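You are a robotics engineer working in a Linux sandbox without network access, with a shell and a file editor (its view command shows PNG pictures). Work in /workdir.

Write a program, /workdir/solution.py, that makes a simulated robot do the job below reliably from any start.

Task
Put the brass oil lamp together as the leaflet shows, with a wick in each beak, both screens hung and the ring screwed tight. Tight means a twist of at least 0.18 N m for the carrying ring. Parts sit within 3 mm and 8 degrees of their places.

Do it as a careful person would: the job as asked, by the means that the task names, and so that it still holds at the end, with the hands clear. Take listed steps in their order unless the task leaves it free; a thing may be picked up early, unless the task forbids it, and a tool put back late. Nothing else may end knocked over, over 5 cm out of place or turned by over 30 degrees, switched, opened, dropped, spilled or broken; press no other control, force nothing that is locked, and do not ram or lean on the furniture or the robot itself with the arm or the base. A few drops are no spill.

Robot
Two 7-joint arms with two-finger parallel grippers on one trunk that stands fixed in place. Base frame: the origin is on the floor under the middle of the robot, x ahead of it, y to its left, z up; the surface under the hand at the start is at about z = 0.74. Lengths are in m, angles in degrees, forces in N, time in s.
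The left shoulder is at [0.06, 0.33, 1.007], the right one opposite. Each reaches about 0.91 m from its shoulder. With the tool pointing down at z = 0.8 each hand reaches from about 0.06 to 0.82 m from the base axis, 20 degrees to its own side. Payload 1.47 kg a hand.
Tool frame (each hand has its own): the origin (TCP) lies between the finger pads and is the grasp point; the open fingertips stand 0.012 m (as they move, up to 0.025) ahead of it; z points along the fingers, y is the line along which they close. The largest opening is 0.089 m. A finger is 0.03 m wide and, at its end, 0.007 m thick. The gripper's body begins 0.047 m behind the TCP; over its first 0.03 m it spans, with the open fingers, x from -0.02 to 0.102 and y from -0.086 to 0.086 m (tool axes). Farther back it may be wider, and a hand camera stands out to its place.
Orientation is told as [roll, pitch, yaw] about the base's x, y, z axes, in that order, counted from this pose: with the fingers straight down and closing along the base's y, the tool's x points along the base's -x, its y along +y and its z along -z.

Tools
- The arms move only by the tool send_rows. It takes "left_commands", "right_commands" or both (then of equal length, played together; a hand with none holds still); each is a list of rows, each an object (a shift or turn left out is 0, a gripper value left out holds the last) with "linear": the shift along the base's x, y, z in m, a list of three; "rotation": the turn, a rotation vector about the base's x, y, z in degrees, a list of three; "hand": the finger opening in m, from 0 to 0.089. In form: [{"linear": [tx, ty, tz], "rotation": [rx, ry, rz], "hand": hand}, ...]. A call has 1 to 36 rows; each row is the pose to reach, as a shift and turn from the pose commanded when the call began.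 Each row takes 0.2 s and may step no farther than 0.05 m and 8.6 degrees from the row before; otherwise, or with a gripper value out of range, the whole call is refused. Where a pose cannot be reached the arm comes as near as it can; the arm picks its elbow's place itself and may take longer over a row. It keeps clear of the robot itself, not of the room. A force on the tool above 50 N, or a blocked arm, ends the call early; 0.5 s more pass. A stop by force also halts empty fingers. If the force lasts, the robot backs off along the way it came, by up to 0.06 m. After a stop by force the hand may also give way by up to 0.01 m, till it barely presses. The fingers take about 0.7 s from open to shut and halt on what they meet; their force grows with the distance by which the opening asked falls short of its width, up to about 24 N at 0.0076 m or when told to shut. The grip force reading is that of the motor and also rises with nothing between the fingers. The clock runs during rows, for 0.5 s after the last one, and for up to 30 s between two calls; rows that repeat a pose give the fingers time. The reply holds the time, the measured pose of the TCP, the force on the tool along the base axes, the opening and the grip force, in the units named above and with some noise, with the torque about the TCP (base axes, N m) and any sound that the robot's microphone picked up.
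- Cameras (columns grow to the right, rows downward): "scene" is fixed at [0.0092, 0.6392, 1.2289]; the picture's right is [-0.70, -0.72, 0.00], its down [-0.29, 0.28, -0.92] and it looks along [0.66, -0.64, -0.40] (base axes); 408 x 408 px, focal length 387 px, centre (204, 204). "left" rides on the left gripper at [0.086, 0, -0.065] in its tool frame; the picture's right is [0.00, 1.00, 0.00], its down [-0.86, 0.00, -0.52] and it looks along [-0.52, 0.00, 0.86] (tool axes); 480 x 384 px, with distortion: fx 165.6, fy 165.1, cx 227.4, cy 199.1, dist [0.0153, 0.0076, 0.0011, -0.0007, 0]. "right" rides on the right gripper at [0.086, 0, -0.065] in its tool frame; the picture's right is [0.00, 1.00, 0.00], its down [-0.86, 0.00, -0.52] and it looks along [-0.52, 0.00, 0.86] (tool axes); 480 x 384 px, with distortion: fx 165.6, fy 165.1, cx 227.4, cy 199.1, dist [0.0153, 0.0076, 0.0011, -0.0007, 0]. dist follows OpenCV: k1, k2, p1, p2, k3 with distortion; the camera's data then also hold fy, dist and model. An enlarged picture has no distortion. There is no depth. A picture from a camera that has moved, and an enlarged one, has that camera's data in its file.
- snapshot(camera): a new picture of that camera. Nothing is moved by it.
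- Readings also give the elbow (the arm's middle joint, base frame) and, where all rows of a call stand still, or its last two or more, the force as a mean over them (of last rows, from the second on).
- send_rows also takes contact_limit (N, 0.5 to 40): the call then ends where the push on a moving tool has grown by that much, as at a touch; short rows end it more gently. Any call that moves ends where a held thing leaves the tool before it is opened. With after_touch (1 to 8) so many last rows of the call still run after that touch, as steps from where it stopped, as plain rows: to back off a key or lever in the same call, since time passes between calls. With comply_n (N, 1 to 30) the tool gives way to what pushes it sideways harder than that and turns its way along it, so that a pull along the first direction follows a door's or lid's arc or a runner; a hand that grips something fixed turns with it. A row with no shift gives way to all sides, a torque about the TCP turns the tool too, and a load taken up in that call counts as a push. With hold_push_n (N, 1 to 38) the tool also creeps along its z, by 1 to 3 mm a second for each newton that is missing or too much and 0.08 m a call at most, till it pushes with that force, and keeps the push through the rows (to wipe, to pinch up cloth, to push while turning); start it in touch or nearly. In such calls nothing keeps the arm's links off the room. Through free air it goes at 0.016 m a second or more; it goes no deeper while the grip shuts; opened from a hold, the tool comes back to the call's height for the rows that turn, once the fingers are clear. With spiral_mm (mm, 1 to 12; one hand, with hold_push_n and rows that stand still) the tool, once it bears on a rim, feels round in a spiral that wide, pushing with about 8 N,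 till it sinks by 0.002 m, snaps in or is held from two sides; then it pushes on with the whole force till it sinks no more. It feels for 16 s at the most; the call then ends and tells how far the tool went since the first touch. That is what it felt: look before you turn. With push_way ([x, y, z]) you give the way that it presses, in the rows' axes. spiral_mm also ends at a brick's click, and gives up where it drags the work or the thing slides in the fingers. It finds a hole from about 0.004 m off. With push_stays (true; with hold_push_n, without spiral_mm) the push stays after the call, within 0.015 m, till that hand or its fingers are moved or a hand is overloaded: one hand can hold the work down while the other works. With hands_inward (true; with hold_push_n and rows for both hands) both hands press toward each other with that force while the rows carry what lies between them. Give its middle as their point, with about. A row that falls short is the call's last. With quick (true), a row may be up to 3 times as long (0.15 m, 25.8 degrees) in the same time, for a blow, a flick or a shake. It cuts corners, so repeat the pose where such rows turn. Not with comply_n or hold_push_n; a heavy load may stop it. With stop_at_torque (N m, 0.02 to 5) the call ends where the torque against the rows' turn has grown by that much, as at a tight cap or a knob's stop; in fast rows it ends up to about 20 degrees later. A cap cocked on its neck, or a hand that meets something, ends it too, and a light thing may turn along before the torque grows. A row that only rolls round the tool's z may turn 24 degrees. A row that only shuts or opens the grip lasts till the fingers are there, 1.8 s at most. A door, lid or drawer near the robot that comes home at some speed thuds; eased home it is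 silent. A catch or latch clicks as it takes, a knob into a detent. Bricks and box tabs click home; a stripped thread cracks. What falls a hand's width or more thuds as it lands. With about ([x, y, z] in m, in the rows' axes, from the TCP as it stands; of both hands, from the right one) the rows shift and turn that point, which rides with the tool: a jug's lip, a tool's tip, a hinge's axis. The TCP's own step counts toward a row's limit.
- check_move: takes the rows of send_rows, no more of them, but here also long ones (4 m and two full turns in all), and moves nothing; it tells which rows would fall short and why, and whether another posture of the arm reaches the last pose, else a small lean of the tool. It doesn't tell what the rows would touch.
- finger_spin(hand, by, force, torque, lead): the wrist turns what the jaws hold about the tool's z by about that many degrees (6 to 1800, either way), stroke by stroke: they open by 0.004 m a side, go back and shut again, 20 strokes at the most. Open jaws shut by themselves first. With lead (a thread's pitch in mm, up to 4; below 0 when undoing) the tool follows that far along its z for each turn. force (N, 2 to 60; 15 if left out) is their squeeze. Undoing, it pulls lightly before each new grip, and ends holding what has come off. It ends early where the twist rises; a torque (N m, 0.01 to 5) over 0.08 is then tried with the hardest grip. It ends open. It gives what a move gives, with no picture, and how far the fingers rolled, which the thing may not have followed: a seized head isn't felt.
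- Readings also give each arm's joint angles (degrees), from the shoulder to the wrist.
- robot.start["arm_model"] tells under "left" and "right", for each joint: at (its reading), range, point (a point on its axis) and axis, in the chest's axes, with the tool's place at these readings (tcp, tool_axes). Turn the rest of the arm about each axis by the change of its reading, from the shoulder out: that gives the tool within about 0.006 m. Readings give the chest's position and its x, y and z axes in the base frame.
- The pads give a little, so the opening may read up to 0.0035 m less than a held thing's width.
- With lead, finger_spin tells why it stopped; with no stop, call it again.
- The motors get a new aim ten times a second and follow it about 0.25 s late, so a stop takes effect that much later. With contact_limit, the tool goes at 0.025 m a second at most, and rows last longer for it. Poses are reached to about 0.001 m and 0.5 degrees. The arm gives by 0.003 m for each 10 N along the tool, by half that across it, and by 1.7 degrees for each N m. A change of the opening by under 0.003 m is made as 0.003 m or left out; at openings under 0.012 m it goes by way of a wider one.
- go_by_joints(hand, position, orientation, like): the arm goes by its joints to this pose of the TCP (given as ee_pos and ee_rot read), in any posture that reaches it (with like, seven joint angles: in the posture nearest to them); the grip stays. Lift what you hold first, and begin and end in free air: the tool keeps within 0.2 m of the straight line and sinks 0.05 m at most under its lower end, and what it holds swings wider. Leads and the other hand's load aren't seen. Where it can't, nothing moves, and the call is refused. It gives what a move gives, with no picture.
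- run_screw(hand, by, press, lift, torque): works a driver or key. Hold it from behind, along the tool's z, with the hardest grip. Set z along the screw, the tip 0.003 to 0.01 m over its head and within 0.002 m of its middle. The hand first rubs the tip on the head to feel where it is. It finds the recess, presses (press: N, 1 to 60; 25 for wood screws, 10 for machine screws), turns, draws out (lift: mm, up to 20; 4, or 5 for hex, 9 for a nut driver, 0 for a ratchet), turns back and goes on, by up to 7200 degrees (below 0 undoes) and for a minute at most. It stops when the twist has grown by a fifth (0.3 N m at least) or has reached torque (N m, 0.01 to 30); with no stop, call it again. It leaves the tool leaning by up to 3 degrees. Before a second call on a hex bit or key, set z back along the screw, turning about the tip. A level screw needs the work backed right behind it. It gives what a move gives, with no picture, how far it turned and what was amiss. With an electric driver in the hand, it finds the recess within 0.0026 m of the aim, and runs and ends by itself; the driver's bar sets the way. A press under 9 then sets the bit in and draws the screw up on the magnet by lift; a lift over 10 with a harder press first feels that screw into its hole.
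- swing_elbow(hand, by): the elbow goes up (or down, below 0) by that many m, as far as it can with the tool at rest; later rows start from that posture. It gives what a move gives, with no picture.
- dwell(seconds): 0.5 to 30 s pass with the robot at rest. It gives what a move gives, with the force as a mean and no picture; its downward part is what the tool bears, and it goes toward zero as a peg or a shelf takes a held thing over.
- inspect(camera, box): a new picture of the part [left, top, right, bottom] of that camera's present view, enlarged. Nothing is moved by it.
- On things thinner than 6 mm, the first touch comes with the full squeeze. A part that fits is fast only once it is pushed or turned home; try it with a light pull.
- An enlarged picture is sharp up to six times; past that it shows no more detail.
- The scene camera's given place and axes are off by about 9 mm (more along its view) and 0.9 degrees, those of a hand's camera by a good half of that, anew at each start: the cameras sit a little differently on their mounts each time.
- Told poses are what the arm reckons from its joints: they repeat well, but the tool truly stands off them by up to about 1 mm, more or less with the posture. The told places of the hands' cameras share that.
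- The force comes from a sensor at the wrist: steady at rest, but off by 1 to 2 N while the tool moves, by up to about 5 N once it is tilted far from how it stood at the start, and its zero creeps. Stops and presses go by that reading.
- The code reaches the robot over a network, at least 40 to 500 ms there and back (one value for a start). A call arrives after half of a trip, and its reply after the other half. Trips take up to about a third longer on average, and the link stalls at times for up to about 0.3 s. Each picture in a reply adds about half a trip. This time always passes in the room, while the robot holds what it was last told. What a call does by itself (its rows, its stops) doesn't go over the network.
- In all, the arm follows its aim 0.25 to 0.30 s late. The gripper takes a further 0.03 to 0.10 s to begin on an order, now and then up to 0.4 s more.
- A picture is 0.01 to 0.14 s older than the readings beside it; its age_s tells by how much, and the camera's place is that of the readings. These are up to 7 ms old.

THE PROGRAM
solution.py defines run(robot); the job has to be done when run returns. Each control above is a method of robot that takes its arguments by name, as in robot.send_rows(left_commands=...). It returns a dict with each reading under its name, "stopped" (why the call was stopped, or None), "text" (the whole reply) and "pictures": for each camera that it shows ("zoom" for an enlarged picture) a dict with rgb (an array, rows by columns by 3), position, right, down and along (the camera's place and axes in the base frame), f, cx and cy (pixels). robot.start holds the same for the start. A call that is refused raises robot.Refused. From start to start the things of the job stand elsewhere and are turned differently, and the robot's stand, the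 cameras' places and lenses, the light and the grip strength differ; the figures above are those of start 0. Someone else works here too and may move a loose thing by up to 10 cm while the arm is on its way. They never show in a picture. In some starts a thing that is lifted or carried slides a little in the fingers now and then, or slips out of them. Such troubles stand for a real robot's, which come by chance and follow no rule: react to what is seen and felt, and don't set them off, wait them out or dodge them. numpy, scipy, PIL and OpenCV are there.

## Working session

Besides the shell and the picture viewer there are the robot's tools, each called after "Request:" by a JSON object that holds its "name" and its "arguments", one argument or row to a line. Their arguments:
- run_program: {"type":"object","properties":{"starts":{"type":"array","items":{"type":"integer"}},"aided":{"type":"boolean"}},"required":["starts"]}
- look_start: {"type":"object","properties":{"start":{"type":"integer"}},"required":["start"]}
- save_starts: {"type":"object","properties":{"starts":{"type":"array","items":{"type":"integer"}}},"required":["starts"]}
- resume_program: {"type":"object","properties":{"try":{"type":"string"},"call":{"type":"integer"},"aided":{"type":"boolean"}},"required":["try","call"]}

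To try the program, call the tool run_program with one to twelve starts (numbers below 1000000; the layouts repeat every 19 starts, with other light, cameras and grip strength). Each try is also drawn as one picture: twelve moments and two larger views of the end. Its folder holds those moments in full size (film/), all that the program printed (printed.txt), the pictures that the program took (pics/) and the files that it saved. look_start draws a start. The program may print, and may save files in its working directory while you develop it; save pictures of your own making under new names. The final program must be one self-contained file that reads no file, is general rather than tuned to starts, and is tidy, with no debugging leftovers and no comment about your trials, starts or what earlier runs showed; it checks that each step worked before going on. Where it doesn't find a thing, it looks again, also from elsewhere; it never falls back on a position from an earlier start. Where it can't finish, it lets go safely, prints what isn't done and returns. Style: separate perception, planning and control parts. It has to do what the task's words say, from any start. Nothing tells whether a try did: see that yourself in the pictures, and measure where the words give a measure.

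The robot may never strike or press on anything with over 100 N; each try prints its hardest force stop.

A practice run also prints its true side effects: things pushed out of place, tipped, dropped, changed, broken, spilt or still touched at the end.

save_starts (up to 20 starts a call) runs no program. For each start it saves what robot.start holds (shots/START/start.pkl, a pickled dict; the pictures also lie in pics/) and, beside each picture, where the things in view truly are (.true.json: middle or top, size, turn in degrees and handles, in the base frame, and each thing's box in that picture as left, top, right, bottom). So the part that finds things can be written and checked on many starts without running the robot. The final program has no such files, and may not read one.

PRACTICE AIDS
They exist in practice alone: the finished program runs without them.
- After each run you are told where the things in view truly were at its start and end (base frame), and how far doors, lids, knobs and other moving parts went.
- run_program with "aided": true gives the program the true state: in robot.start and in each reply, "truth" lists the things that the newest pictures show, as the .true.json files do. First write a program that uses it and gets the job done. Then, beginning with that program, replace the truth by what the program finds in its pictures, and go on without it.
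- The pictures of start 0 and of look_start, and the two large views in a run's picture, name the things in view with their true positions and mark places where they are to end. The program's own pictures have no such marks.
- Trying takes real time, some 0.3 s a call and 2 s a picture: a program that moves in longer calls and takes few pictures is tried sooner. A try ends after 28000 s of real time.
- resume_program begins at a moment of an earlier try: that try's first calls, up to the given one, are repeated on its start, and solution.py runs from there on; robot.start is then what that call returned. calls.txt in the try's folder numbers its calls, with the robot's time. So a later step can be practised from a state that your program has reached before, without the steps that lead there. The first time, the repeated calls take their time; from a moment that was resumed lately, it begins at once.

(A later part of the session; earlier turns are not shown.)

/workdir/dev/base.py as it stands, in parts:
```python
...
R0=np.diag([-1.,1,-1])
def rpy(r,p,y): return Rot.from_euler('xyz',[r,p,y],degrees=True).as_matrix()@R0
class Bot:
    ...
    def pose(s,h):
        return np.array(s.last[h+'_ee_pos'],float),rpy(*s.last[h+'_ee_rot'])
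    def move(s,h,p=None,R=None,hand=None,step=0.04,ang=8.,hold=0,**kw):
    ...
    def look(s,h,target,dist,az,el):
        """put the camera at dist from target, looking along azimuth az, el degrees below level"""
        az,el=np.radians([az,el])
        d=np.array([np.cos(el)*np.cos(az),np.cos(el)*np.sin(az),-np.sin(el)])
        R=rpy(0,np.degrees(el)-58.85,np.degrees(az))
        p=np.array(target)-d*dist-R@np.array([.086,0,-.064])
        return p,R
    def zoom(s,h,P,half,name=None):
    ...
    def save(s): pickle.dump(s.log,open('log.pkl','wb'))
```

```bash
cd /workdir; cat > dev/kin0.py <<'E'
import pickle,numpy as np
from scipy.spatial.transform import Rotation as Rot
np.set_printoptions(precision=1,suppress=True,linewidth=200)
class K:
    def __init__(s,m):
        s.at=np.radians(m['at']); s.P=np.array(m['point'])+[0,0,1.007]; s.A=np.array(m['axis']); s.A/=np.linalg.norm(s.A,axis=1)[:,None]
        s.t=np.array(m['tcp'])+[0,0,1.007]; s.R=Rot.from_matrix(np.array(m['tool_axes']).T).as_matrix()
    def fk(s,q):
        R=np.eye(3);t=np.zeros(3);P=[];A=[]
        for i in range(7):
            p=R@s.P[i]+t;a=R@s.A[i];P.append(p);A.append(a)
            Q=Rot.from_rotvec(a*(q[i]-s.at[i])).as_matrix(); R=Q@R; t=Q@(t-p)+p
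        p=R@s.t+t;P=np.array(P);A=np.array(A)
        return p,R@s.R,P,A,np.vstack([np.cross(A,p-P).T,A.T])
E
python3 - <<'E'
exec(open('dev/kin0.py').read())
for s in range(19):
    d=pickle.load(open(f'shots/{s}/start.pkl','rb'))
    print(s,d['left_joint angles'],d['right_joint angles'],d['right_elbow'])
for s in (0,1):
  for h in ('left','right'):
    k=K(pickle.load(open(f'shots/{s}/start.pkl','rb'))['arm_model'][h])
    p,R,P,A,J=k.fk(np.zeros(7)); print(h,np.round(p*1000,1),np.round(R,3).tolist(),np.round(P*1000,1).tolist(),np.round(A,2).tolist())
k=K(pickle.load(open('shots/1/start.pkl','rb'))['arm_model']['left'])
D=pickle.load(open('runs/006_start1/D.pkl','rb'))
t0=0
for q0,a,b,q1,m,el,t in D:
    q=np.radians(q0); p0,Q0=k.fk(q)[:2]; p1,Q1,_,_,J1=k.fk(np.radians(q1))
    rv=Rot.from_matrix(Q1@Q0.T).as_rotvec()
    for i in list(range(1,41))+[40]*2:
        pt=p0+(p1-p0)*i/40; Rt=Rot.from_rotvec(rv*i/40).as_matrix()@Q0
        p,R,_,_,J=k.fk(q); q=q+np.linalg.pinv(J)@np.r_[pt-p,Rot.from_matrix(Rt@R.T).as_rotvec()]
    n=np.linalg.svd(J1)[2][-1]; n*=np.sign(n[0])
    print(np.array(q1),'dev %.1f'%(n@(q1-np.degrees(q))),'t %.1f'%(t-t0),'fkerr',(p1-m[0])*1000); t0=t
E
```

```text
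0 [40.4, -11.8, -13.2, 115.5, -2.7, 76.0, -151.9] [83.1, -20.5, -50.0, 118.0, -16.1, 76.2, -141.1] [0.0909, -0.405, 1.293]
1 [27.4, -4.4, 3.2, 110.9, 0.2, 73.4, -149.5] [-60.9, -39.0, 44.4, 129.2, 26.4, 81.8, 152.3] [0.0169, -0.1769, 1.258]
2 [39.9, -9.0, -12.5, 123.5, -2.1, 65.3, -151.5] [82.2, -28.0, -46.8, 114.0, -20.2, 86.1, -139.7] [0.084, -0.44, 1.2827]
3 [33.1, -7.4, 7.8, 104.9, 1.0, 82.4, -139.3] [73.1, -43.7, -41.8, 127.1, -27.5, 88.5, -139.0] [0.043, -0.507, 1.2461]
4 [101.7, -32.5, -72.7, 117.0, -31.9, 76.0, -139.5] [-27.6, 23.0, 49.3, 92.7, -18.1, 72.6, -155.0] [0.2079, -0.362, 1.2628]
5 [65.5, -23.0, -44.9, 114.0, -16.4, 82.9, -155.2] [83.3, -17.1, -51.0, 119.9, -14.0, 71.6, -142.0] [0.0941, -0.3891, 1.2969]
6 [27.4, 0.5, 6.5, 108.0, -0.1, 71.6, -146.1] [85.6, -59.5, -49.3, 114.9, -43.2, 107.2, -140.4] [0.082, -0.5669, 1.1851]
7 [60.9, -22.0, -21.9, 116.8, -8.1, 83.9, -138.7] [59.0, -26.6, -21.5, 121.0, -9.5, 84.1, -139.4] [0.0311, -0.415, 1.2911]
8 [40.8, -8.4, -12.0, 115.9, -1.8, 72.2, -150.6] [74.6, -41.2, -43.1, 126.6, -26.9, 86.5, -138.7] [0.0511, -0.4981, 1.2532]
9 [24.6, 7.2, 15.1, 92.2, -1.9, 80.9, -140.2] [-54.7, -38.6, 37.5, 125.1, 22.4, 87.5, 155.2] [-0.001, -0.1888, 1.262]
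10 [61.3, -25.8, -22.8, 118.7, -9.8, 85.4, -138.8] [92.1, -45.1, -57.7, 122.2, -36.9, 86.7, -133.6] [0.1109, -0.5161, 1.234]
11 [34.9, -5.3, -14.5, 119.6, -1.5, 65.6, -158.9] [114.3, -41.1, -88.6, 98.6, -41.3, 84.4, -149.0] [0.1869, -0.483, 1.2291]
12 [40.3, -7.0, -11.8, 121.7, -1.6, 65.2, -150.7] [104.5, -37.6, -85.7, 101.3, -37.8, 83.6, -155.1] [0.1551, -0.4871, 1.2411]
13 [50.1, -15.9, -11.6, 117.9, -3.3, 77.8, -140.5] [76.7, -38.6, -43.2, 121.7, -25.3, 88.6, -138.9] [0.0599, -0.4871, 1.2601]
14 [28.8, -1.8, 3.6, 110.8, 0.1, 71.1, -147.7] [75.8, -39.3, -44.3, 126.2, -26.4, 84.7, -138.7] [0.057, -0.4909, 1.2581]
15 [26.4, 2.6, 8.7, 109.9, -0.4, 67.5, -144.9] [-78.9, -25.2, 48.7, 123.0, 19.3, 75.1, 141.7] [0.081, -0.2309, 1.287]
16 [42.9, -16.2, -5.8, 114.2, -1.6, 81.9, -142.4] [75.4, -41.3, -41.3, 120.7, -25.9, 92.4, -139.2] [0.0521, -0.4969, 1.253]
17 [29.2, 2.3, 5.7, 109.5, -0.2, 68.2, -145.0] [75.2, -41.9, -40.9, 120.5, -26.0, 93.3, -139.1] [0.0511, -0.4999, 1.252]
18 [42.3, -14.2, -4.2, 113.2, -1.0, 80.8, -141.6] [-59.9, -35.6, 36.7, 121.5, 20.4, 88.5, 150.7] [0.0189, -0.1963, 1.27]
left [ -40.9  330.  1889.3] [[-1.0, -0.0, 0.0], [0.0, -1.0, 0.0], [0.0, 0.0, 1.0]] [[60.0, 330.0, 1007.0], [60.0, 330.0, 1007.0], [60.0, 330.0, 1300.1], [112.5, 330.0, 1300.0], [35.1, 330.0, 1642.6], [35.1, 330.0, 1642.6], [-40.9, 330.0, 1739.5]] [[0.0, 0.0, -1.0], [0.0, 1.0, 0.0], [-0.0, 0.0, -1.0], [0.0, 1.0, -0.0], [-0.0, -0.0, -1.0], [0.0, 1.0, -0.0], [-0.0, -0.0, -1.0]]
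right [ -40.8 -330.1 1889.3] [[-1.0, 0.0, 0.0], [-0.0, -1.0, -0.0], [0.0, -0.0, 1.0]] [[60.0, -330.0, 1007.0], [60.0, -330.0, 1007.0], [60.0, -330.0, 1300.0], [112.5, -330.0, 1300.0], [35.0, -330.0, 1642.5], [35.0, -330.0, 1642.5], [-40.9, -330.0, 1739.5]] [[0.0, 0.0, 1.0], [0.0, 1.0, 0.0], [0.0, -0.0, 1.0], [-0.0, 1.0, -0.0], [0.0, -0.0, 1.0], [-0.0, 1.0, 0.0], [0.0, -0.0, 1.0]]
left [ -41.1  329.9 1889.2] [[-1.0, 0.0, -0.0], [-0.0, -1.0, -0.0], [-0.0, -0.0, 1.0]] [[60.0, 330.0, 1007.0], [60.0, 330.0, 1007.0], [60.0, 329.9, 1300.0], [112.5, 330.0, 1300.0], [35.0, 330.0, 1642.4], [35.0, 330.0, 1642.4], [-41.1, 330.0, 1739.4]] [[0.0, 0.0, -1.0], [-0.0, 1.0, 0.0], [0.0, -0.0, -1.0], [-0.0, 1.0, -0.0], [-0.0, 0.0, -1.0], [-0.0, 1.0, 0.0], [0.0, 0.0, -1.0]]
right [ -40.7 -329.9 1889.3] [[-1.0, 0.0, 0.0], [-0.0, -1.0, 0.0], [0.0, 0.0, 1.0]] [[60.0, -330.0, 1007.0], [60.0, -330.0, 1007.0], [60.0, -330.0, 1299.9], [112.6, -330.1, 1300.0], [35.1, -330.0, 1642.5], [35.1, -330.0, 1642.5], [-40.8, -330.0, 1739.5]] [[0.0, 0.0, 1.0], [-0.0, 1.0, 0.0], [0.0, -0.0, 1.0], [-0.0, 1.0, -0.0], [0.0, 0.0, 1.0], [-0.0, 1.0, -0.0], [0.0, 0.0, 1.0]]
[ 12.9 -22.6  -0.2 143.   18.8  34.1 -90.3] dev 0.6 t 5.2 fkerr [ 0.1 -0.   0.5]
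[ 126.   -87.4  -45.3  113.5  -89.7  147.8 -175.4] dev 135.7 t 5.6 fkerr [-0.1  0.  -0.3]
[ 126.   -87.3  -45.3  113.5  -89.7  147.8 -175.4] dev -0.0 t 1.7 fkerr [-0.1  0.   0.1]
[ 99.1 -71.8 -44.  122.7 -47.  131.2 -20.5] dev 0.6 t 4.5 fkerr [ 0.1 -0.6  0.2]
[ 120.9  -90.   -47.4  104.2  -93.7  118.2 -167.8] dev 0.1 t 4.3 fkerr [-0.1  0.4  0. ]
[ 128.4  -83.8  -48.    93.5  -94.5  118.1 -168.8] dev 0.3 t 1.1 fkerr [-0.  -0.2  0.1]
[143.6 -70.4 -61.3 106.  -79.3 140.9 -62.4] dev 0.1 t 2.7 fkerr [-0.7  0.   0.4]
[ 123.5  -97.4  -31.8  102.   -35.   161.5 -128.6] dev -1.4 t 3.3 fkerr [-0.3 -0.   0.3]
[ 123.9  -90.6  -33.    99.2  -30.2  157.9 -126.7] dev -0.0 t 1.1 fkerr [-0.2 -0.  -0. ]
[ 137.4  -87.   -51.1   86.7  -51.2  126.9 -102.3] dev 0.7 t 2.9 fkerr [-0.1  0.3 -0.1]
[111.3 -90.9 -41.5 108.2 -33.6 134.8 -79.8] dev 0.7 t 2.5 fkerr [ 0.3 -0.2 -0.4]
[114.2 -90.4 -44.3 102.8 -39.7 135.8 -85. ] dev -0.9 t 1.9 fkerr [ 0.1 -0.1 -0.3]
[113.1 -62.7 -55.4 118.  -72.  140.4 -61.5] dev 0.4 t 2.7 fkerr [ 0.1 -0.3 -0.3]
[126.6 -79.2 -66.1  48.8 -61.5 129.8 -75. ] dev -2.2 t 2.8 fkerr [-0.7  0.2  0.8]
[133.1 -75.8 -70.   34.8 -64.9 131.9 -83.7] dev -0.3 t 1.1 fkerr [-0.1  0.3 -0.4]
[113.4 -93.6 -41.9 116.7 -62.  109.6 -75.2] dev 3.1 t 2.4 fkerr [-0.  -0.  -0.3]
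[ 89.1 -83.2 -48.  133.2 -46.4 126.9 -33.3] dev 0.1 t 3.0 fkerr [-0.2  0.1 -0.2]
[ 89.5 -84.4 -52.8 134.4 -51.2 124.5 -34.7] dev -1.0 t 1.0 fkerr [-0.2 -0.3 -0.2]
[132.3 -82.6 -60.7 102.5 -76.9 106.1 -87.2] dev 0.6 t 3.1 fkerr [-0.7 -0.1 -0.4]
[122.8 -84.  -57.2  89.9 -63.5 119.3 -88.7] dev 0.1 t 1.5 fkerr [ 0.   0.6 -0.2]
[123.9 -82.3 -57.5  86.4 -63.6 120.1 -90.5] dev -0.3 t 1.7 fkerr [-0.3  0.2 -0.4]
[ 130.2  -94.6  -43.1   92.2  -66.9  116.3 -166.6] dev -0.3 t 3.1 fkerr [0.1 0.3 0.2]
[163.6 -51.4 -90.9  69.9 -61.8 142.3 -40.9] dev -0.7 t 4.5 fkerr [-0.2 -0.4  0.2]
[166.8 -48.4 -91.3  64.4 -61.5 146.1 -43.2] dev -0.4 t 1.0 fkerr [-0.4 -0.2 -0.2]
[ 115.4  -77.4  -58.4  122.9  -95.   108.2 -142.2] dev 1.4 t 3.3 fkerr [ 0.3 -0.3  0.2]
[ 155.4  -62.1  -85.3   24.1  -70.9  145.8 -117.6] dev -2.3 t 3.1 fkerr [-0.1 -0.2 -0.1]
[ 157.9  -60.9  -86.    21.2  -71.4  147.  -118.1] dev 0.6 t 1.0 fkerr [-0.   0.4  0.2]
[157.9 -49.7 -85.   85.3 -61.2 134.1 -19.8] dev -7.8 t 2.8 fkerr [-0.3 -0.1 -0.2]
[ 164.2  -61.   -68.3   82.2  -70.9  135.3 -109.8] dev 0.3 t 3.3 fkerr [-0.4  0.2  0.1]
[ 167.8  -59.8  -71.3   76.7  -73.   135.  -112.9] dev -0.6 t 0.9 fkerr [-0.  -0.1 -0.3]
[  96.2 -100.3  -46.3  124.2  -43.4  132.2  -96.1] dev -9.8 t 3.3 fkerr [-0.4 -0.2 -0.2]
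[ 124.9 -112.2  -23.9  101.1  -82.2  124.1 -175.5] dev 14.3 t 2.8 fkerr [ 0.1 -0.9 -0.7]
[ 134.9 -114.9  -12.7  100.2  -90.4  132.9 -175.3] dev 19.4 t 1.1 fkerr [0.1 0.1 0. ]
[152.9 -95.7 -40.4  87.9 -78.3 124.9 -86.2] dev -19.6 t 3.5 fkerr [ 0.   0.5 -0.1]
[175.6 -54.5 -93.5  37.9 -67.  130.8 -72.3] dev -41.8 t 2.6 fkerr [ 0.   0.1 -0.5]
[158.5 -53.9 -86.9  55.2 -62.6 127.3 -69.6] dev -0.3 t 1.3 fkerr [-0.1 -0.5 -0.2]
[ 99.9 -82.  -45.2 127.2 -59.8  96.5 -52.1] dev -1.4 t 1.9 fkerr [ 0.3 -0.3 -0.1]
[ 117.5  -78.3  -53.5  114.3  -74.7   97.9 -111.1] dev -0.3 t 2.3 fkerr [0.2 0.5 0.5]
[ 119.3  -77.5  -55.9  116.6  -75.6   95.3 -107.4] dev -1.1 t 0.9 fkerr [ 0.1 -0.3 -0.3]
[ 166.6  -62.4  -96.7   19.1  -82.7  143.1 -159.6] dev 0.0 t 2.5 fkerr [0.3 0.2 0.1]
[ 113.4  -69.8  -62.3   95.6  -79.8  129.3 -155.4] dev -158.5 t 2.5 fkerr [-0.1 -0.1  0.1]
[ 109.1  -73.6  -61.8  101.4  -80.9  128.6 -154.9] dev 0.9 t 1.3 fkerr [-0.2 -0.1 -0.4]
[  90.6  -69.9  -56.5  103.7  -41.5  138.3 -107.1] dev 0.2 t 3.3 fkerr [ 0.5 -0.2  0.3]
[ 76.6 -59.8 -44.9 126.  -36.5 118.5 -65.6] dev -0.9 t 2.9 fkerr [ 0.1 -0.3 -0.1]
[ 75.8 -61.2 -42.6 126.1 -35.3 120.5 -64.9] dev 0.8 t 1.2 fkerr [ 0.2 -0.1 -0. ]
[ 93.1 -29.5 -47.8 112.7 -25.   96.7 -45.1] dev -1.3 t 3.9 fkerr [-0.1 -0.2  0.3]
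[  83.1  -94.3  -44.6  130.9  -43.1  116.3 -123.8] dev 1.7 t 4.9 fkerr [0.4 0.  0.5]
[  83.8  -93.   -44.2  130.4  -42.2  115.8 -123. ] dev -0.2 t 0.9 fkerr [-0.2 -0.2  0.2]
[ 91.  -63.9 -58.1 126.  -40.3 107.4 -84.7] dev -1.0 t 3.1 fkerr [ 0.1 -0.4 -0.3]
[ 147.3  -27.7 -100.5   93.7  -32.3   97.2  -31. ] dev -0.1 t 4.0 fkerr [ 0.4  0.2 -0.1]
[ 151.3  -33.1 -105.7   91.5  -37.3   95.5  -31.8] dev -0.5 t 1.5 fkerr [0.3 0.4 0.1]
[  87.2 -110.3  -32.9  133.7  -62.   118.  -175.3] dev 20.9 t 7.7 fkerr [-0.  -0.3  0.1]
[ 79.4 -65.2 -21.7 157.5 -56.2 110.4 -88.5] dev -0.5 t 4.6 fkerr [ 0.2 -0.3  0.3]
[ 78.3 -65.2 -25.6 158.1 -60.1 108.2 -89.9] dev -0.4 t 1.1 fkerr [-0.4 -0.1 -0.2]
[ 78.  -69.3 -31.7 142.9 -27.7  76.5 -44.8] dev 0.6 t 4.9 fkerr [0.1 0.6 0.2]
[ 98.4 -53.6 -62.7 105.7 -26.8 106.1 -75.4] dev -0.0 t 2.9 fkerr [-0.2  0.2 -0.1]
[102.  -52.1 -65.8 103.3 -27.1 105.  -75.8] dev -0.3 t 1.1 fkerr [-0.4  0.1  0.2]
[  10.2   57.2   17.8   25.7    0.   125.2 -164.3] dev -99.5 t 6.3 fkerr [-0.2 -0.2 -0.5]
[  8.3  25.9   3.4  67.1  14.  106.3 -71.6] dev -2.0 t 6.1 fkerr [-0.2 -0.   0.2]
[  8.7  30.3   3.6  70.1  13.5  99.  -72.9] dev -0.4 t 1.7 fkerr [-0.6 -0.6  0.7]
```

```bash
cd /workdir
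cat > dev/e1.py <<'E'
def run(robot):
    b=Bot(robot)
    T=np.array([.45,-.15,1.05])
    robot.go_by_joints(hand='right',position=list(T),orientation=[0,0,0],like=[20,-10,0,110,0,60,-160])
    p,R=b.look('left',T+[0,0,.05],.36,-90,0)
    e=Rot.from_matrix(R@R0).as_euler('xyz',degrees=True); print(p,e)
    b.last=robot.go_by_joints(hand='left',position=list(p),orientation=list(e)); print(b.last['left_joint angles'])
    b.cmd={h:b.pose(h) for h in b.cmd}
    for y in (0,90):
        for g in (.089,.02):
            b.move('right',T,rpy(0,0,y),hand=g,hold=5)
            b.zoom('left',T+[0,0,.02],.06,f'g{y}_{int(g*1000)}')
            b.zoom('left',T+[0,0,.13],.17,f'w{y}_{int(g*1000)}')
    b.save()
E
cat dev/base.py dev/e1.py > solution.py
python3 - <<'E'
import pickle,json,numpy as np,cv2
out=[]
for s in (5,9,0,10):
    d=pickle.load(open(f'shots/{s}/start.pkl','rb'))
    X,Y=np.meshgrid(np.arange(1.2,0,-.004),np.arange(.9,-.9,-.004),indexing='ij')
    P=np.stack([X,Y,X*0+.74],-1)
    ims=[]
    for h in('right','scene'):
        c=d['pictures'][h]; q=(P-c['position'])@np.array([c['right'],c['down'],c['along']]).T
        x=q[...,0]/q[...,2];y=q[...,1]/q[...,2];r=x*x+y*y
        k=c.get('dist',np.zeros(5)); f=1+k[0]*r+k[1]*r*r
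        im=cv2.remap(c['rgb'],(c['cx']+c['f']*x*f).astype('f'),(c['cy']+c['f']*y*f).astype('f'),1)
        im[::25,:]=im[::25,:]//2; im[:,::25]=im[:,::25]//2; im[:,225]=255
        ims.append(im)
    out.append(np.hstack(ims))
cv2.imwrite('v/b.png',np.vstack([np.hstack(out[:2]),np.hstack(out[2:])])[...,::-1])
E
```

```text
(no output)
```

Request:
{"name": "run_program", "arguments": {
  "starts": [9]
}}

```text
start 9: the program crashed; ended at 0 s after 1 calls; force stops 0; side effects: none; picture: runs/007_start9/film.png
truly, at the start (base frame, m): lamp foot middle [0.451, -0.079, 0.844], turned -31.0 degrees; lamp baluster middle [0.351, 0.138, 0.759], turned 35.0 degrees; drip dish middle [0.748, -0.094, 0.75], turned -134.0 degrees; brass bead middle [0.371, 0.035, 0.75], turned -91.0 degrees; oil font middle [0.546, 0.298, 0.755], turned -90.0 degrees; wick holder middle [0.407, -0.258, 0.757], turned -74.0 degrees; wick holder middle [0.382, -0.211, 0.757], turned 137.0 degrees; wick holder middle [0.618, -0.192, 0.757], turned -86.0 degrees; wick holder middle [0.523, -0.424, 0.757], turned -51.0 degrees; domed cover middle [0.597, 0.011, 0.753], turned -111.0 degrees; screen arm middle [0.523, -0.29, 0.751], turned 93.0 degrees; lamp screen middle [0.651, -0.248, 0.759], turned 171.0 degrees; lamp screen middle [0.462, -0.56, 0.746], turned 102.0 degrees; carrying ring middle [0.563, -0.52, 0.748], turned 106.0 degrees; wick stand middle [0.372, -0.4, 0.753], turned -90.0 degrees; screen rest middle [0.6, -0.295, 0.772], turned -99.0 degrees
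truly, at the end (base frame, m): lamp foot middle [0.451, -0.079, 0.844], turned -31.0 degrees; lamp baluster middle [0.351, 0.138, 0.759], turned 35.0 degrees; drip dish middle [0.748, -0.094, 0.75], turned -134.0 degrees; brass bead middle [0.371, 0.035, 0.75], turned -91.0 degrees; oil font middle [0.546, 0.298, 0.755], turned -90.0 degrees; wick holder middle [0.407, -0.258, 0.757], turned -74.0 degrees; wick holder middle [0.382, -0.211, 0.757], turned 137.0 degrees; wick holder middle [0.618, -0.192, 0.757], turned -86.0 degrees; wick holder middle [0.523, -0.424, 0.757], turned -51.0 degrees; domed cover middle [0.597, 0.011, 0.753], turned -111.0 degrees; screen arm middle [0.523, -0.29, 0.751], turned 93.0 degrees; lamp screen middle [0.651, -0.248, 0.759], turned 171.0 degrees; lamp screen middle [0.462, -0.56, 0.746], turned 102.0 degrees; carrying ring middle [0.563, -0.52, 0.748], turned 106.0 degrees; wick stand middle [0.372, -0.4, 0.753], turned -90.0 degrees; screen rest middle [0.6, -0.295, 0.772], turned -99.0 degrees
Traceback (most recent call last):
  File "solution.py", line 55, in run
    robot.go_by_joints(hand='right',position=list(T),orientation=[0,0,0],like=[20,-10,0,110,0,60,-160])
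    ~~~~~~~~~~~~~~~~~~^^^^^^^^^^^^^^^^^^^^^^^^^^^^^^^^^^^^^^^^^^^^^^^^^^^^^^^^^^^^^^^^^^^^^^^^^^^^^^^^^
Refused: it found no way there; nothing moved
```

View /workdir/v/b.png

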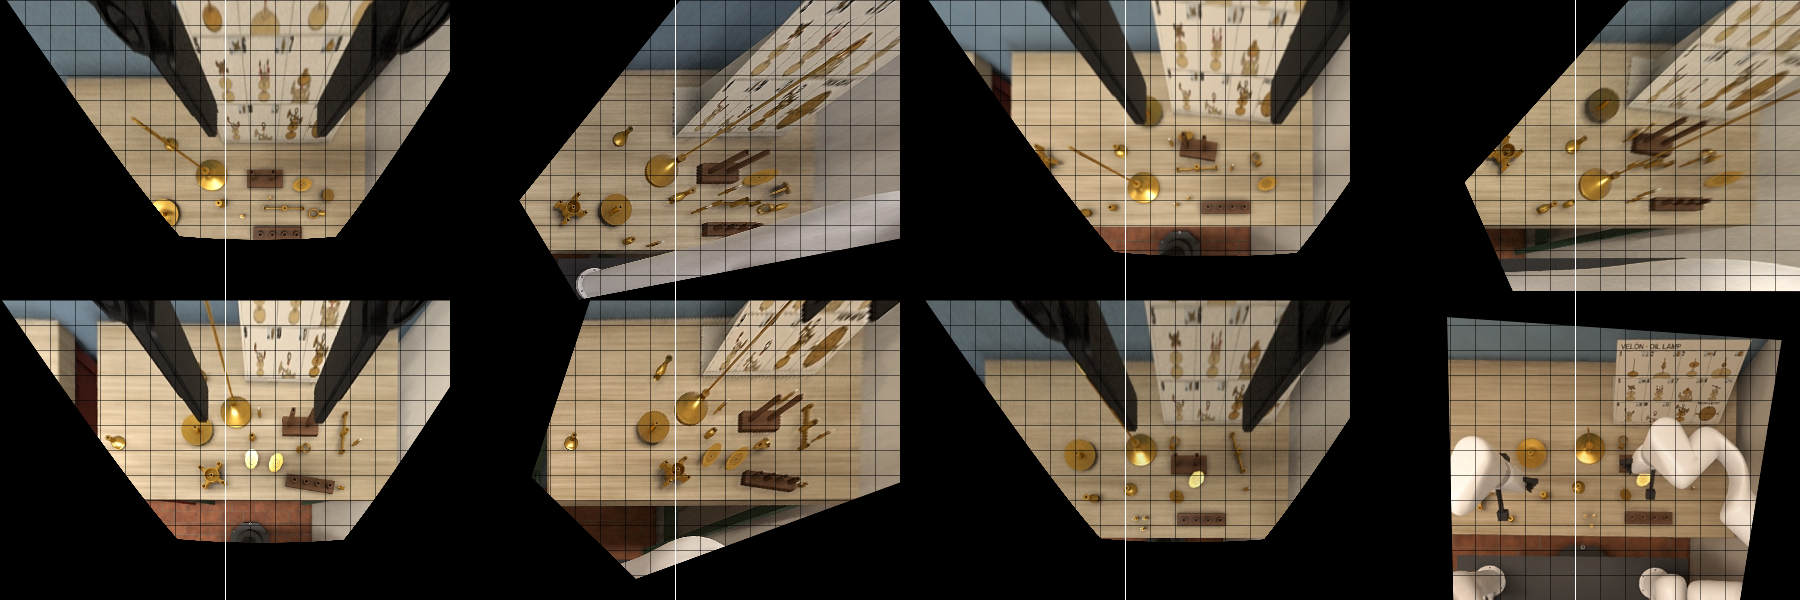

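```bash
cd /workdir; sed -i "s/    T=np.array(\[.45,-.15,1.05\])/    T=np.array([.45,-.15,1.05]); b.move('left',[.45,.25,1.08])/" dev/e1.py; cat dev/base.py dev/e1.py > solution.py
```

```text
(no output)
```

Request:
{"name": "run_program", "arguments": {
  "starts": [9]
}}

```text
start 9: the program ran to its end; ended at 33 s after 23 calls; force stops 0; side effects: none; picture: runs/008_start9/film.png
truly, at the start (base frame, m): lamp foot middle [0.451, -0.079, 0.844], turned -31.0 degrees; lamp baluster middle [0.351, 0.138, 0.759], turned 35.0 degrees; drip dish middle [0.748, -0.094, 0.75], turned -134.0 degrees; brass bead middle [0.371, 0.035, 0.75], turned -91.0 degrees; oil font middle [0.546, 0.298, 0.755], turned -90.0 degrees; wick holder middle [0.407, -0.258, 0.757], turned -74.0 degrees; wick holder middle [0.382, -0.211, 0.757], turned 137.0 degrees; wick holder middle [0.618, -0.192, 0.757], turned -86.0 degrees; wick holder middle [0.523, -0.424, 0.757], turned -51.0 degrees; domed cover middle [0.597, 0.011, 0.753], turned -111.0 degrees; screen arm middle [0.523, -0.29, 0.751], turned 93.0 degrees; lamp screen middle [0.651, -0.248, 0.759], turned 171.0 degrees; lamp screen middle [0.462, -0.56, 0.746], turned 102.0 degrees; carrying ring middle [0.563, -0.52, 0.748], turned 106.0 degrees; wick stand middle [0.372, -0.4, 0.753], turned -90.0 degrees; screen rest middle [0.6, -0.295, 0.772], turned -99.0 degrees
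truly, at the end (base frame, m): lamp foot middle [0.451, -0.079, 0.844], turned -31.0 degrees; lamp baluster middle [0.351, 0.138, 0.759], turned 35.0 degrees; drip dish middle [0.748, -0.094, 0.75], turned -134.0 degrees; brass bead middle [0.371, 0.035, 0.75], turned -91.0 degrees; oil font middle [0.546, 0.298, 0.755], turned -90.0 degrees; wick holder middle [0.407, -0.258, 0.757], turned -74.0 degrees; wick holder middle [0.382, -0.211, 0.757], turned 137.0 degrees; wick holder middle [0.618, -0.192, 0.757], turned -86.0 degrees; wick holder middle [0.523, -0.424, 0.757], turned -51.0 degrees; domed cover middle [0.597, 0.011, 0.753], turned -111.0 degrees; screen arm middle [0.523, -0.29, 0.751], turned 93.0 degrees; lamp screen middle [0.651, -0.248, 0.759], turned 171.0 degrees; lamp screen middle [0.462, -0.56, 0.746], turned 102.0 degrees; carrying ring middle [0.563, -0.52, 0.748], turned 106.0 degrees; screen rest middle [0.6, -0.295, 0.772], turned -99.0 degrees; wick stand middle [0.372, -0.4, 0.753], turned -90.0 degrees
[0.45   0.1107 1.1405] [  0.   -58.85 -90.  ]
[-0.6, -16.6, 3.0, 122.6, 61.1, 80.3, 77.0]
```

```bash
cd /workdir; d=$(ls -d runs/*|tail -1); cat $d/printed.txt; python3 - <<E
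import pickle,cv2,numpy as np
L=pickle.load(open('$d/log.pkl','rb'))
out=[]
for e in L:
    c=e['pic']; n=e['name']
    # resample onto the plane y=-0.15 through the tool axis, grid in mm about the TCP
    if n[0]=='g': a=np.arange(-.08,.08,1/3000); z=np.arange(.10,-.04,-1/3000); g=.01
    else: a=np.arange(-.16,.16,1/1500); z=np.arange(.28,-.0,-1/1500)-.02; g=.02
    A,Z=np.meshgrid(a,z); P=np.stack([.45+A,A*0-.15,1.05+Z],-1)
    q=(P-c['position'])@np.array([c['right'],c['down'],c['along']]).T
    im=cv2.remap(c['rgb'],(c['cx']+c['f']*q[...,0]/q[...,2]).astype('f'),(c['cy']+c['f']*q[...,1]/q[...,2]).astype('f'),1)
    im=(255*(im/255)**.6).astype('u1')
    for k in range(-20,20):
        i=np.argmin(abs(a-k*g)); j=np.argmin(abs(z-k*g)); col=(255,0,0) if k==0 else (0,160,255) if k%5==0 else None
        if col: im[::2,i]=col; im[j,::2]=col
        else: im[::4,i]=(0,255,0); im[j,::4]=(0,255,0)
    out.append(im[:420,:480])
cv2.imwrite('v/a.png',np.vstack([np.hstack(out[0::2]),np.hstack(out[1::2])])[...,::-1])
E
```

```text
[0.45   0.1107 1.1405] [  0.   -58.85 -90.  ]
[-0.6, -16.6, 3.0, 122.6, 61.1, 80.3, 77.0]
```

View /workdir/v/a.png

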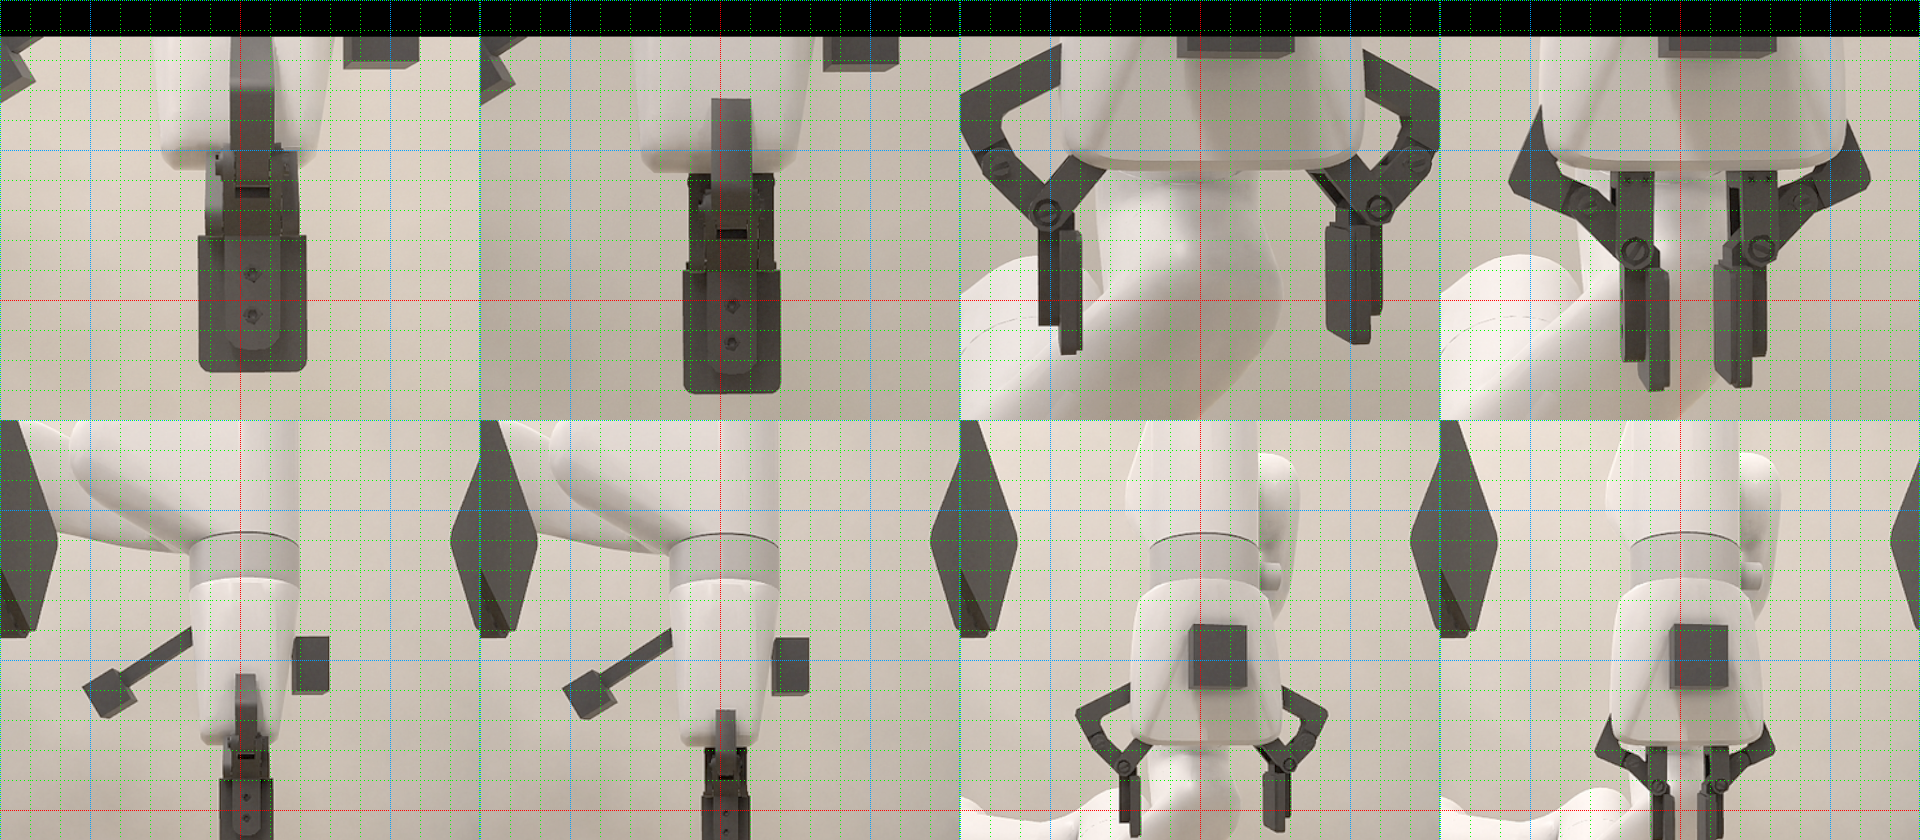

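```bash
cd /workdir
mkdir -p src; cat > src/a_geometry.py <<'E'
"""Puts the brass oil lamp together in the order of its leaflet.

Lengths are in metres and angles in radians unless a name says otherwise; poses are 4x4 matrices.
"""
import itertools
from dataclasses import dataclass, field

import cv2
import numpy as np
from scipy.spatial import ConvexHull, cKDTree
from scipy.spatial.transform import Rotation

# ======================================================================================
# Geometry
# ======================================================================================

MM = 0.001
DEG = np.pi / 180
X, Y, Z = np.eye(3)


def pose(position=(0, 0, 0), turn=None):
    """A pose from a position and a rotation matrix."""
    result = np.eye(4)
    result[:3, 3] = position
    if turn is not None:
        result[:3, :3] = turn
    return result


def spin(axis, angle):
    """A turn about an axis through the origin."""
    return pose(turn=Rotation.from_rotvec(np.asarray(axis, float) * angle).as_matrix())


def twist(step, about=(0, 0, 0)):
    """The motion that turns by the vector step[3:] about a point and then shifts by step[:3]."""
    return pose(np.add(about, step[:3])) @ spin(step[3:], 1) @ pose(np.negative(about))


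def inverse(frame):
    return pose(-frame[:3, :3].T @ frame[:3, 3], frame[:3, :3].T)


def carry(frame, points):
    """Points of a frame, expressed in the frame's parent."""
    return np.asarray(points) @ frame[:3, :3].T + frame[:3, 3]


def turn_between(a, b):
    """The rotation vector that takes the axes of pose a to those of pose b (also for stacks)."""
    return Rotation.from_matrix(b[..., :3, :3] @ np.swapaxes(a[..., :3, :3], -1, -2)).as_rotvec()


def blend(a, b, share):
    """The pose that lies a share of the straight way from a to b."""
    return twist(share * np.r_[b[:3, 3] - a[:3, 3], turn_between(a, b)], a[:3, 3]) @ a


def straight_way(a, b, stride, angle):
    """Poses from a (left out) to b, no farther apart than the stride and the angle."""
    count = max(norm(b[:3, 3] - a[:3, 3]) / stride, norm(turn_between(a, b)) / angle, 1)
    count = int(np.ceil(count - 1e-6))
    return [blend(a, b, (i + 1) / count) for i in range(count)]


def norm(vectors):
    return np.linalg.norm(vectors, axis=-1)


def unit(vectors):
    return vectors / np.maximum(np.linalg.norm(vectors, axis=-1, keepdims=True), 1e-12)


def wrap(angle, period=2 * np.pi):
    return (angle + period / 2) % period - period / 2


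def heading(vector):
    return np.arctan2(vector[1], vector[0])


def raised(frame, height):
    return pose(height * Z) @ frame


TOOL_DOWN = spin(Y, np.pi)


def tool_pose(position, degrees):
    """The tool's pose from the robot's readings."""
    return pose(position, Rotation.from_euler("xyz", degrees, degrees=True).as_matrix()) @ TOOL_DOWN


def tool_angles(frame):
    return Rotation.from_matrix((frame @ TOOL_DOWN)[:3, :3]).as_euler("xyz", degrees=True)

E
cat > src/d_kinematics.py <<'E'

# ======================================================================================
# Planning: the arms' kinematics and the robot's shape
# ======================================================================================


class Chain:
    """Kinematics of one arm. Joint angles come in stacks, one posture a row."""

    def __init__(self, model, chest):
        self.zero = np.radians(model["at"])
        self.low, self.high = np.radians(model["range"]).T
        self.points = carry(chest, model["point"])
        self.axes = unit(np.array(model["axis"], float) @ chest[:3, :3].T)
        tool_axes = Rotation.from_matrix(np.array(model["tool_axes"]).T).as_matrix()
        self.tool = chest @ pose(model["tcp"], tool_axes)
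        self.skews = np.cross(np.eye(3), self.axes[:, None])
        self.shoulder = self.points[0]
        self.sense = np.sign(self.axes[0, 2])

    def forward(self, q):
        """The tool's poses, and the points and directions of the joints' axes."""
        change = (np.atleast_2d(q) - self.zero)[..., None, None]
        turns = np.eye(3) + np.sin(change) * self.skews + (1 - np.cos(change)) * (self.skews @ self.skews)
        count = len(turns)
        points, axes = np.empty((2, count, 7, 3))
        turn, place, previous = np.tile(np.eye(3), (count, 1, 1)), self.points[0], self.points[0]
        for i in range(7):
            place = place + turn @ (self.points[i] - previous)
            points[:, i], axes[:, i], previous = place, turn @ self.axes[i], self.points[i]
            turn = turn @ turns[:, i]
        tools = np.tile(np.eye(4), (count, 1, 1))
        tools[:, :3, :3] = turn @ self.tool[:3, :3]
        tools[:, :3, 3] = place + turn @ (self.tool[:3, 3] - previous)
        return tools, points, axes

    def track(self, q, goals, rounds=3):
        """Least joint motion towards the goals, as the robot follows rows. Also tells which arrived."""
        q = np.array(np.atleast_2d(q), float)
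        for done in range(rounds + 1):
            tools, points, axes = self.forward(q)
            error = np.hstack([goals[:, :3, 3] - tools[:, :3, 3], 0.3 * turn_between(tools, goals)])
            if done == rounds or norm(error).max() < 0.1 * MM:
                break
            rates = np.concatenate([np.cross(axes, tools[:, None, :3, 3] - points), 0.3 * axes], axis=2)
            gram = np.swapaxes(rates, 1, 2) @ rates + 2e-5 * np.eye(6)
            step = (rates @ np.linalg.solve(gram, error[..., None]))[..., 0]
            q += step * np.minimum(1, 0.45 / np.maximum(abs(step).max(axis=1, keepdims=True), 1e-9))
        return q, norm(error) < 0.5 * MM

    def postures(self, goals):
        """Elbow-up postures that reach the goals, with the index of the goal that each reaches."""
        goals = np.asarray(goals)
        swivels = np.radians([(0, 10), (40, 30), (-40, 30), (40, -30), (-40, -30), (75, 45), (-75, 45)])
        index = np.repeat(np.arange(len(goals)), len(swivels))
        goals, (swivel, lean) = goals[index], np.tile(swivels, (len(goals), 1)).T
        wrist = goals[:, :3, 3] - 0.25 * goals[:, :3, 2] - self.shoulder
        q = np.tile(np.radians([0, 0, 0, 100, 0, 70, 0]), (len(goals), 1))
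        q[:, 0] = self.sense * np.arctan2(wrist[:, 1], wrist[:, 0]) + swivel
        q[:, 1], q[:, 2] = lean, -swivel
        for _ in range(2):
            tools, _, axes = self.forward(q)
            q[:, 6] += np.sum(turn_between(tools, goals) * axes[:, 6], axis=1)
        q, arrived = self.track(q, goals, rounds=16)
        q[:, 6] = wrap(q[:, 6])
        keep = arrived & (self.slack(q) > 0)
        return q[keep], index[keep]

    def slack(self, q):
        """How far postures are from the joints' ends, a stretched elbow and a straight or folded wrist."""
        low = np.maximum(self.low + 5 * DEG, np.radians([-180, -100, -180, 0, -135, 14, -180]))
        high = np.minimum(self.high - 5 * DEG, np.radians([180, 100, 180, 165, 135, 168, 180]))
        return np.minimum(q - low, high - q).min(axis=-1)

E
python3 - <<'E'
import pickle,time
exec(open('src/a_geometry.py').read()+open('src/d_kinematics.py').read())
np.set_printoptions(precision=1,suppress=True,linewidth=200)
d=pickle.load(open('shots/1/start.pkl','rb'))
for h in('left','right'):
    c=Chain(d['arm_model'][h],pose(d['chest position']))
    print(c.forward(np.radians(d[h+'_joint angles']))[0][0][:3,3]*1000,d[h+'_ee_pos'])
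    for T in ([.5,0,.8],[.3,c.shoulder[1],.8],[.75,c.shoulder[1],.8]):
        t=time.time();q,i=c.postures([tool_pose(T,[0,0,90])]);print(time.time()-t);print(np.c_[np.degrees(q),c.forward(q)[1][:,3]*100])
for q4 in range(-5,60,5):
    P=c.forward(np.radians([0,0,0,q4,0,90,0]))[1][0]; print(q4,round(norm(P[4]-P[0]),4),end=' | ')
G=[tool_pose([.5,0,.8],[0,p,y]) for p in range(-50,51,10) for y in range(0,360,15)]
t=time.time();q,i=c.postures(G);print(time.time()-t,len(G),len(set(i)),len(i))
E
```

```text
[ 452.7   96.9 1033.6] [0.4522, 0.0969, 1.0329]
0.006871700286865234
[[ 36.9  27.6  -0.  109.    0.   43.4 -53.1  20.6  22.1 124.2]
 [ 63.6  31.3 -29.5 108.3  20.9  45.8 -67.1  16.8  17.  123.4]
 [ 10.1  31.3  29.5 108.3 -20.9  45.8 -39.2  24.4  27.1 123.4]
 [ 75.9  36.7 -44.1 107.3  33.1  49.5 -74.9  14.5  14.  122. ]
 [ -2.1  36.6  44.  107.4 -33.   49.5 -31.4  26.6  30.1 122. ]
 [ 76.2  36.8 -44.4 107.3  33.4  49.7 -75.   14.5  13.9 121.9]
 [ -2.5  36.9  44.5 107.3 -33.5  49.7 -31.2  26.7  30.2 121.9]]
0.005664348602294922
[]
0.006010770797729492
[[  -0.    56.     0.    60.    -0.    64.   -90.    33.2   33.   112.7]
 [  14.5   59.2  -27.2   59.2   25.3   66.8 -100.8   33.3   28.4  111.7]
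 [ -14.5   59.2   27.2   59.2  -25.3   66.8  -79.2   33.3   37.6  111.7]
 [  21.2   63.6  -42.3   58.1   39.7   70.9 -106.    33.4   26.2  110.3]
 [ -21.2   63.6   42.4   58.1  -39.7   70.9  -74.    33.4   39.8  110.3]
 [  18.7   61.7  -36.4   58.5   34.    69.1 -104.1   33.3   27.   110.9]
 [ -18.8   61.7   36.5   58.6  -34.1   69.1  -75.9   33.3   39.   110.9]]
[ 408.8 -343.4 1031.4] [0.4091, -0.3436, 1.0315]
0.00554203987121582
[[ 36.9  27.6  -0.  109.   -0.   43.4 126.9  20.6 -22.1 124.2]
 [ 63.6  31.3 -29.5 108.3  20.9  45.8 112.9  16.8 -17.  123.4]
 [ 10.1  31.3  29.5 108.3 -20.9  45.8 140.8  24.4 -27.1 123.4]
 [ 75.9  36.6 -44.  107.4  33.   49.5 105.2  14.6 -14.  122. ]
 [ -2.2  36.7  44.1 107.3 -33.1  49.6 148.6  26.7 -30.1 122. ]
 [ 76.3  36.9 -44.6 107.3  33.5  49.7 104.9  14.5 -13.9 121.9]
 [ -2.4  36.8  44.4 107.3 -33.3  49.7 148.7  26.7 -30.2 121.9]]
0.005713462829589844
[]
0.006039857864379883
[[  0.   56.   -0.   60.    0.   64.   90.   33.2 -33.  112.7]
 [ 14.5  59.2 -27.2  59.2  25.3  66.8  79.2  33.3 -28.4 111.7]
 [-14.5  59.2  27.2  59.2 -25.3  66.8 100.8  33.3 -37.6 111.7]
 [ 21.2  63.6 -42.4  58.2  39.7  70.9  73.9  33.4 -26.2 110.3]
 [-21.2  63.6  42.4  58.1 -39.7  70.9 106.   33.4 -39.8 110.3]
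 [ 18.8  61.7 -36.5  58.6  34.1  69.1  75.9  33.3 -27.  110.9]
 [-18.8  61.6  36.4  58.6 -34.   69.1 104.1  33.3 -39.  110.9]]
-5 0.6298 | 0 0.636 | 5 0.641 | 10 0.6448 | 15 0.6473 | 20 0.6486 | 25 0.6487 | 30 0.6476 | 35 0.6453 | 40 0.6417 | 45 0.6369 | 50 0.6309 | 55 0.6238 | 0.22617149353027344 264 232 1445
```

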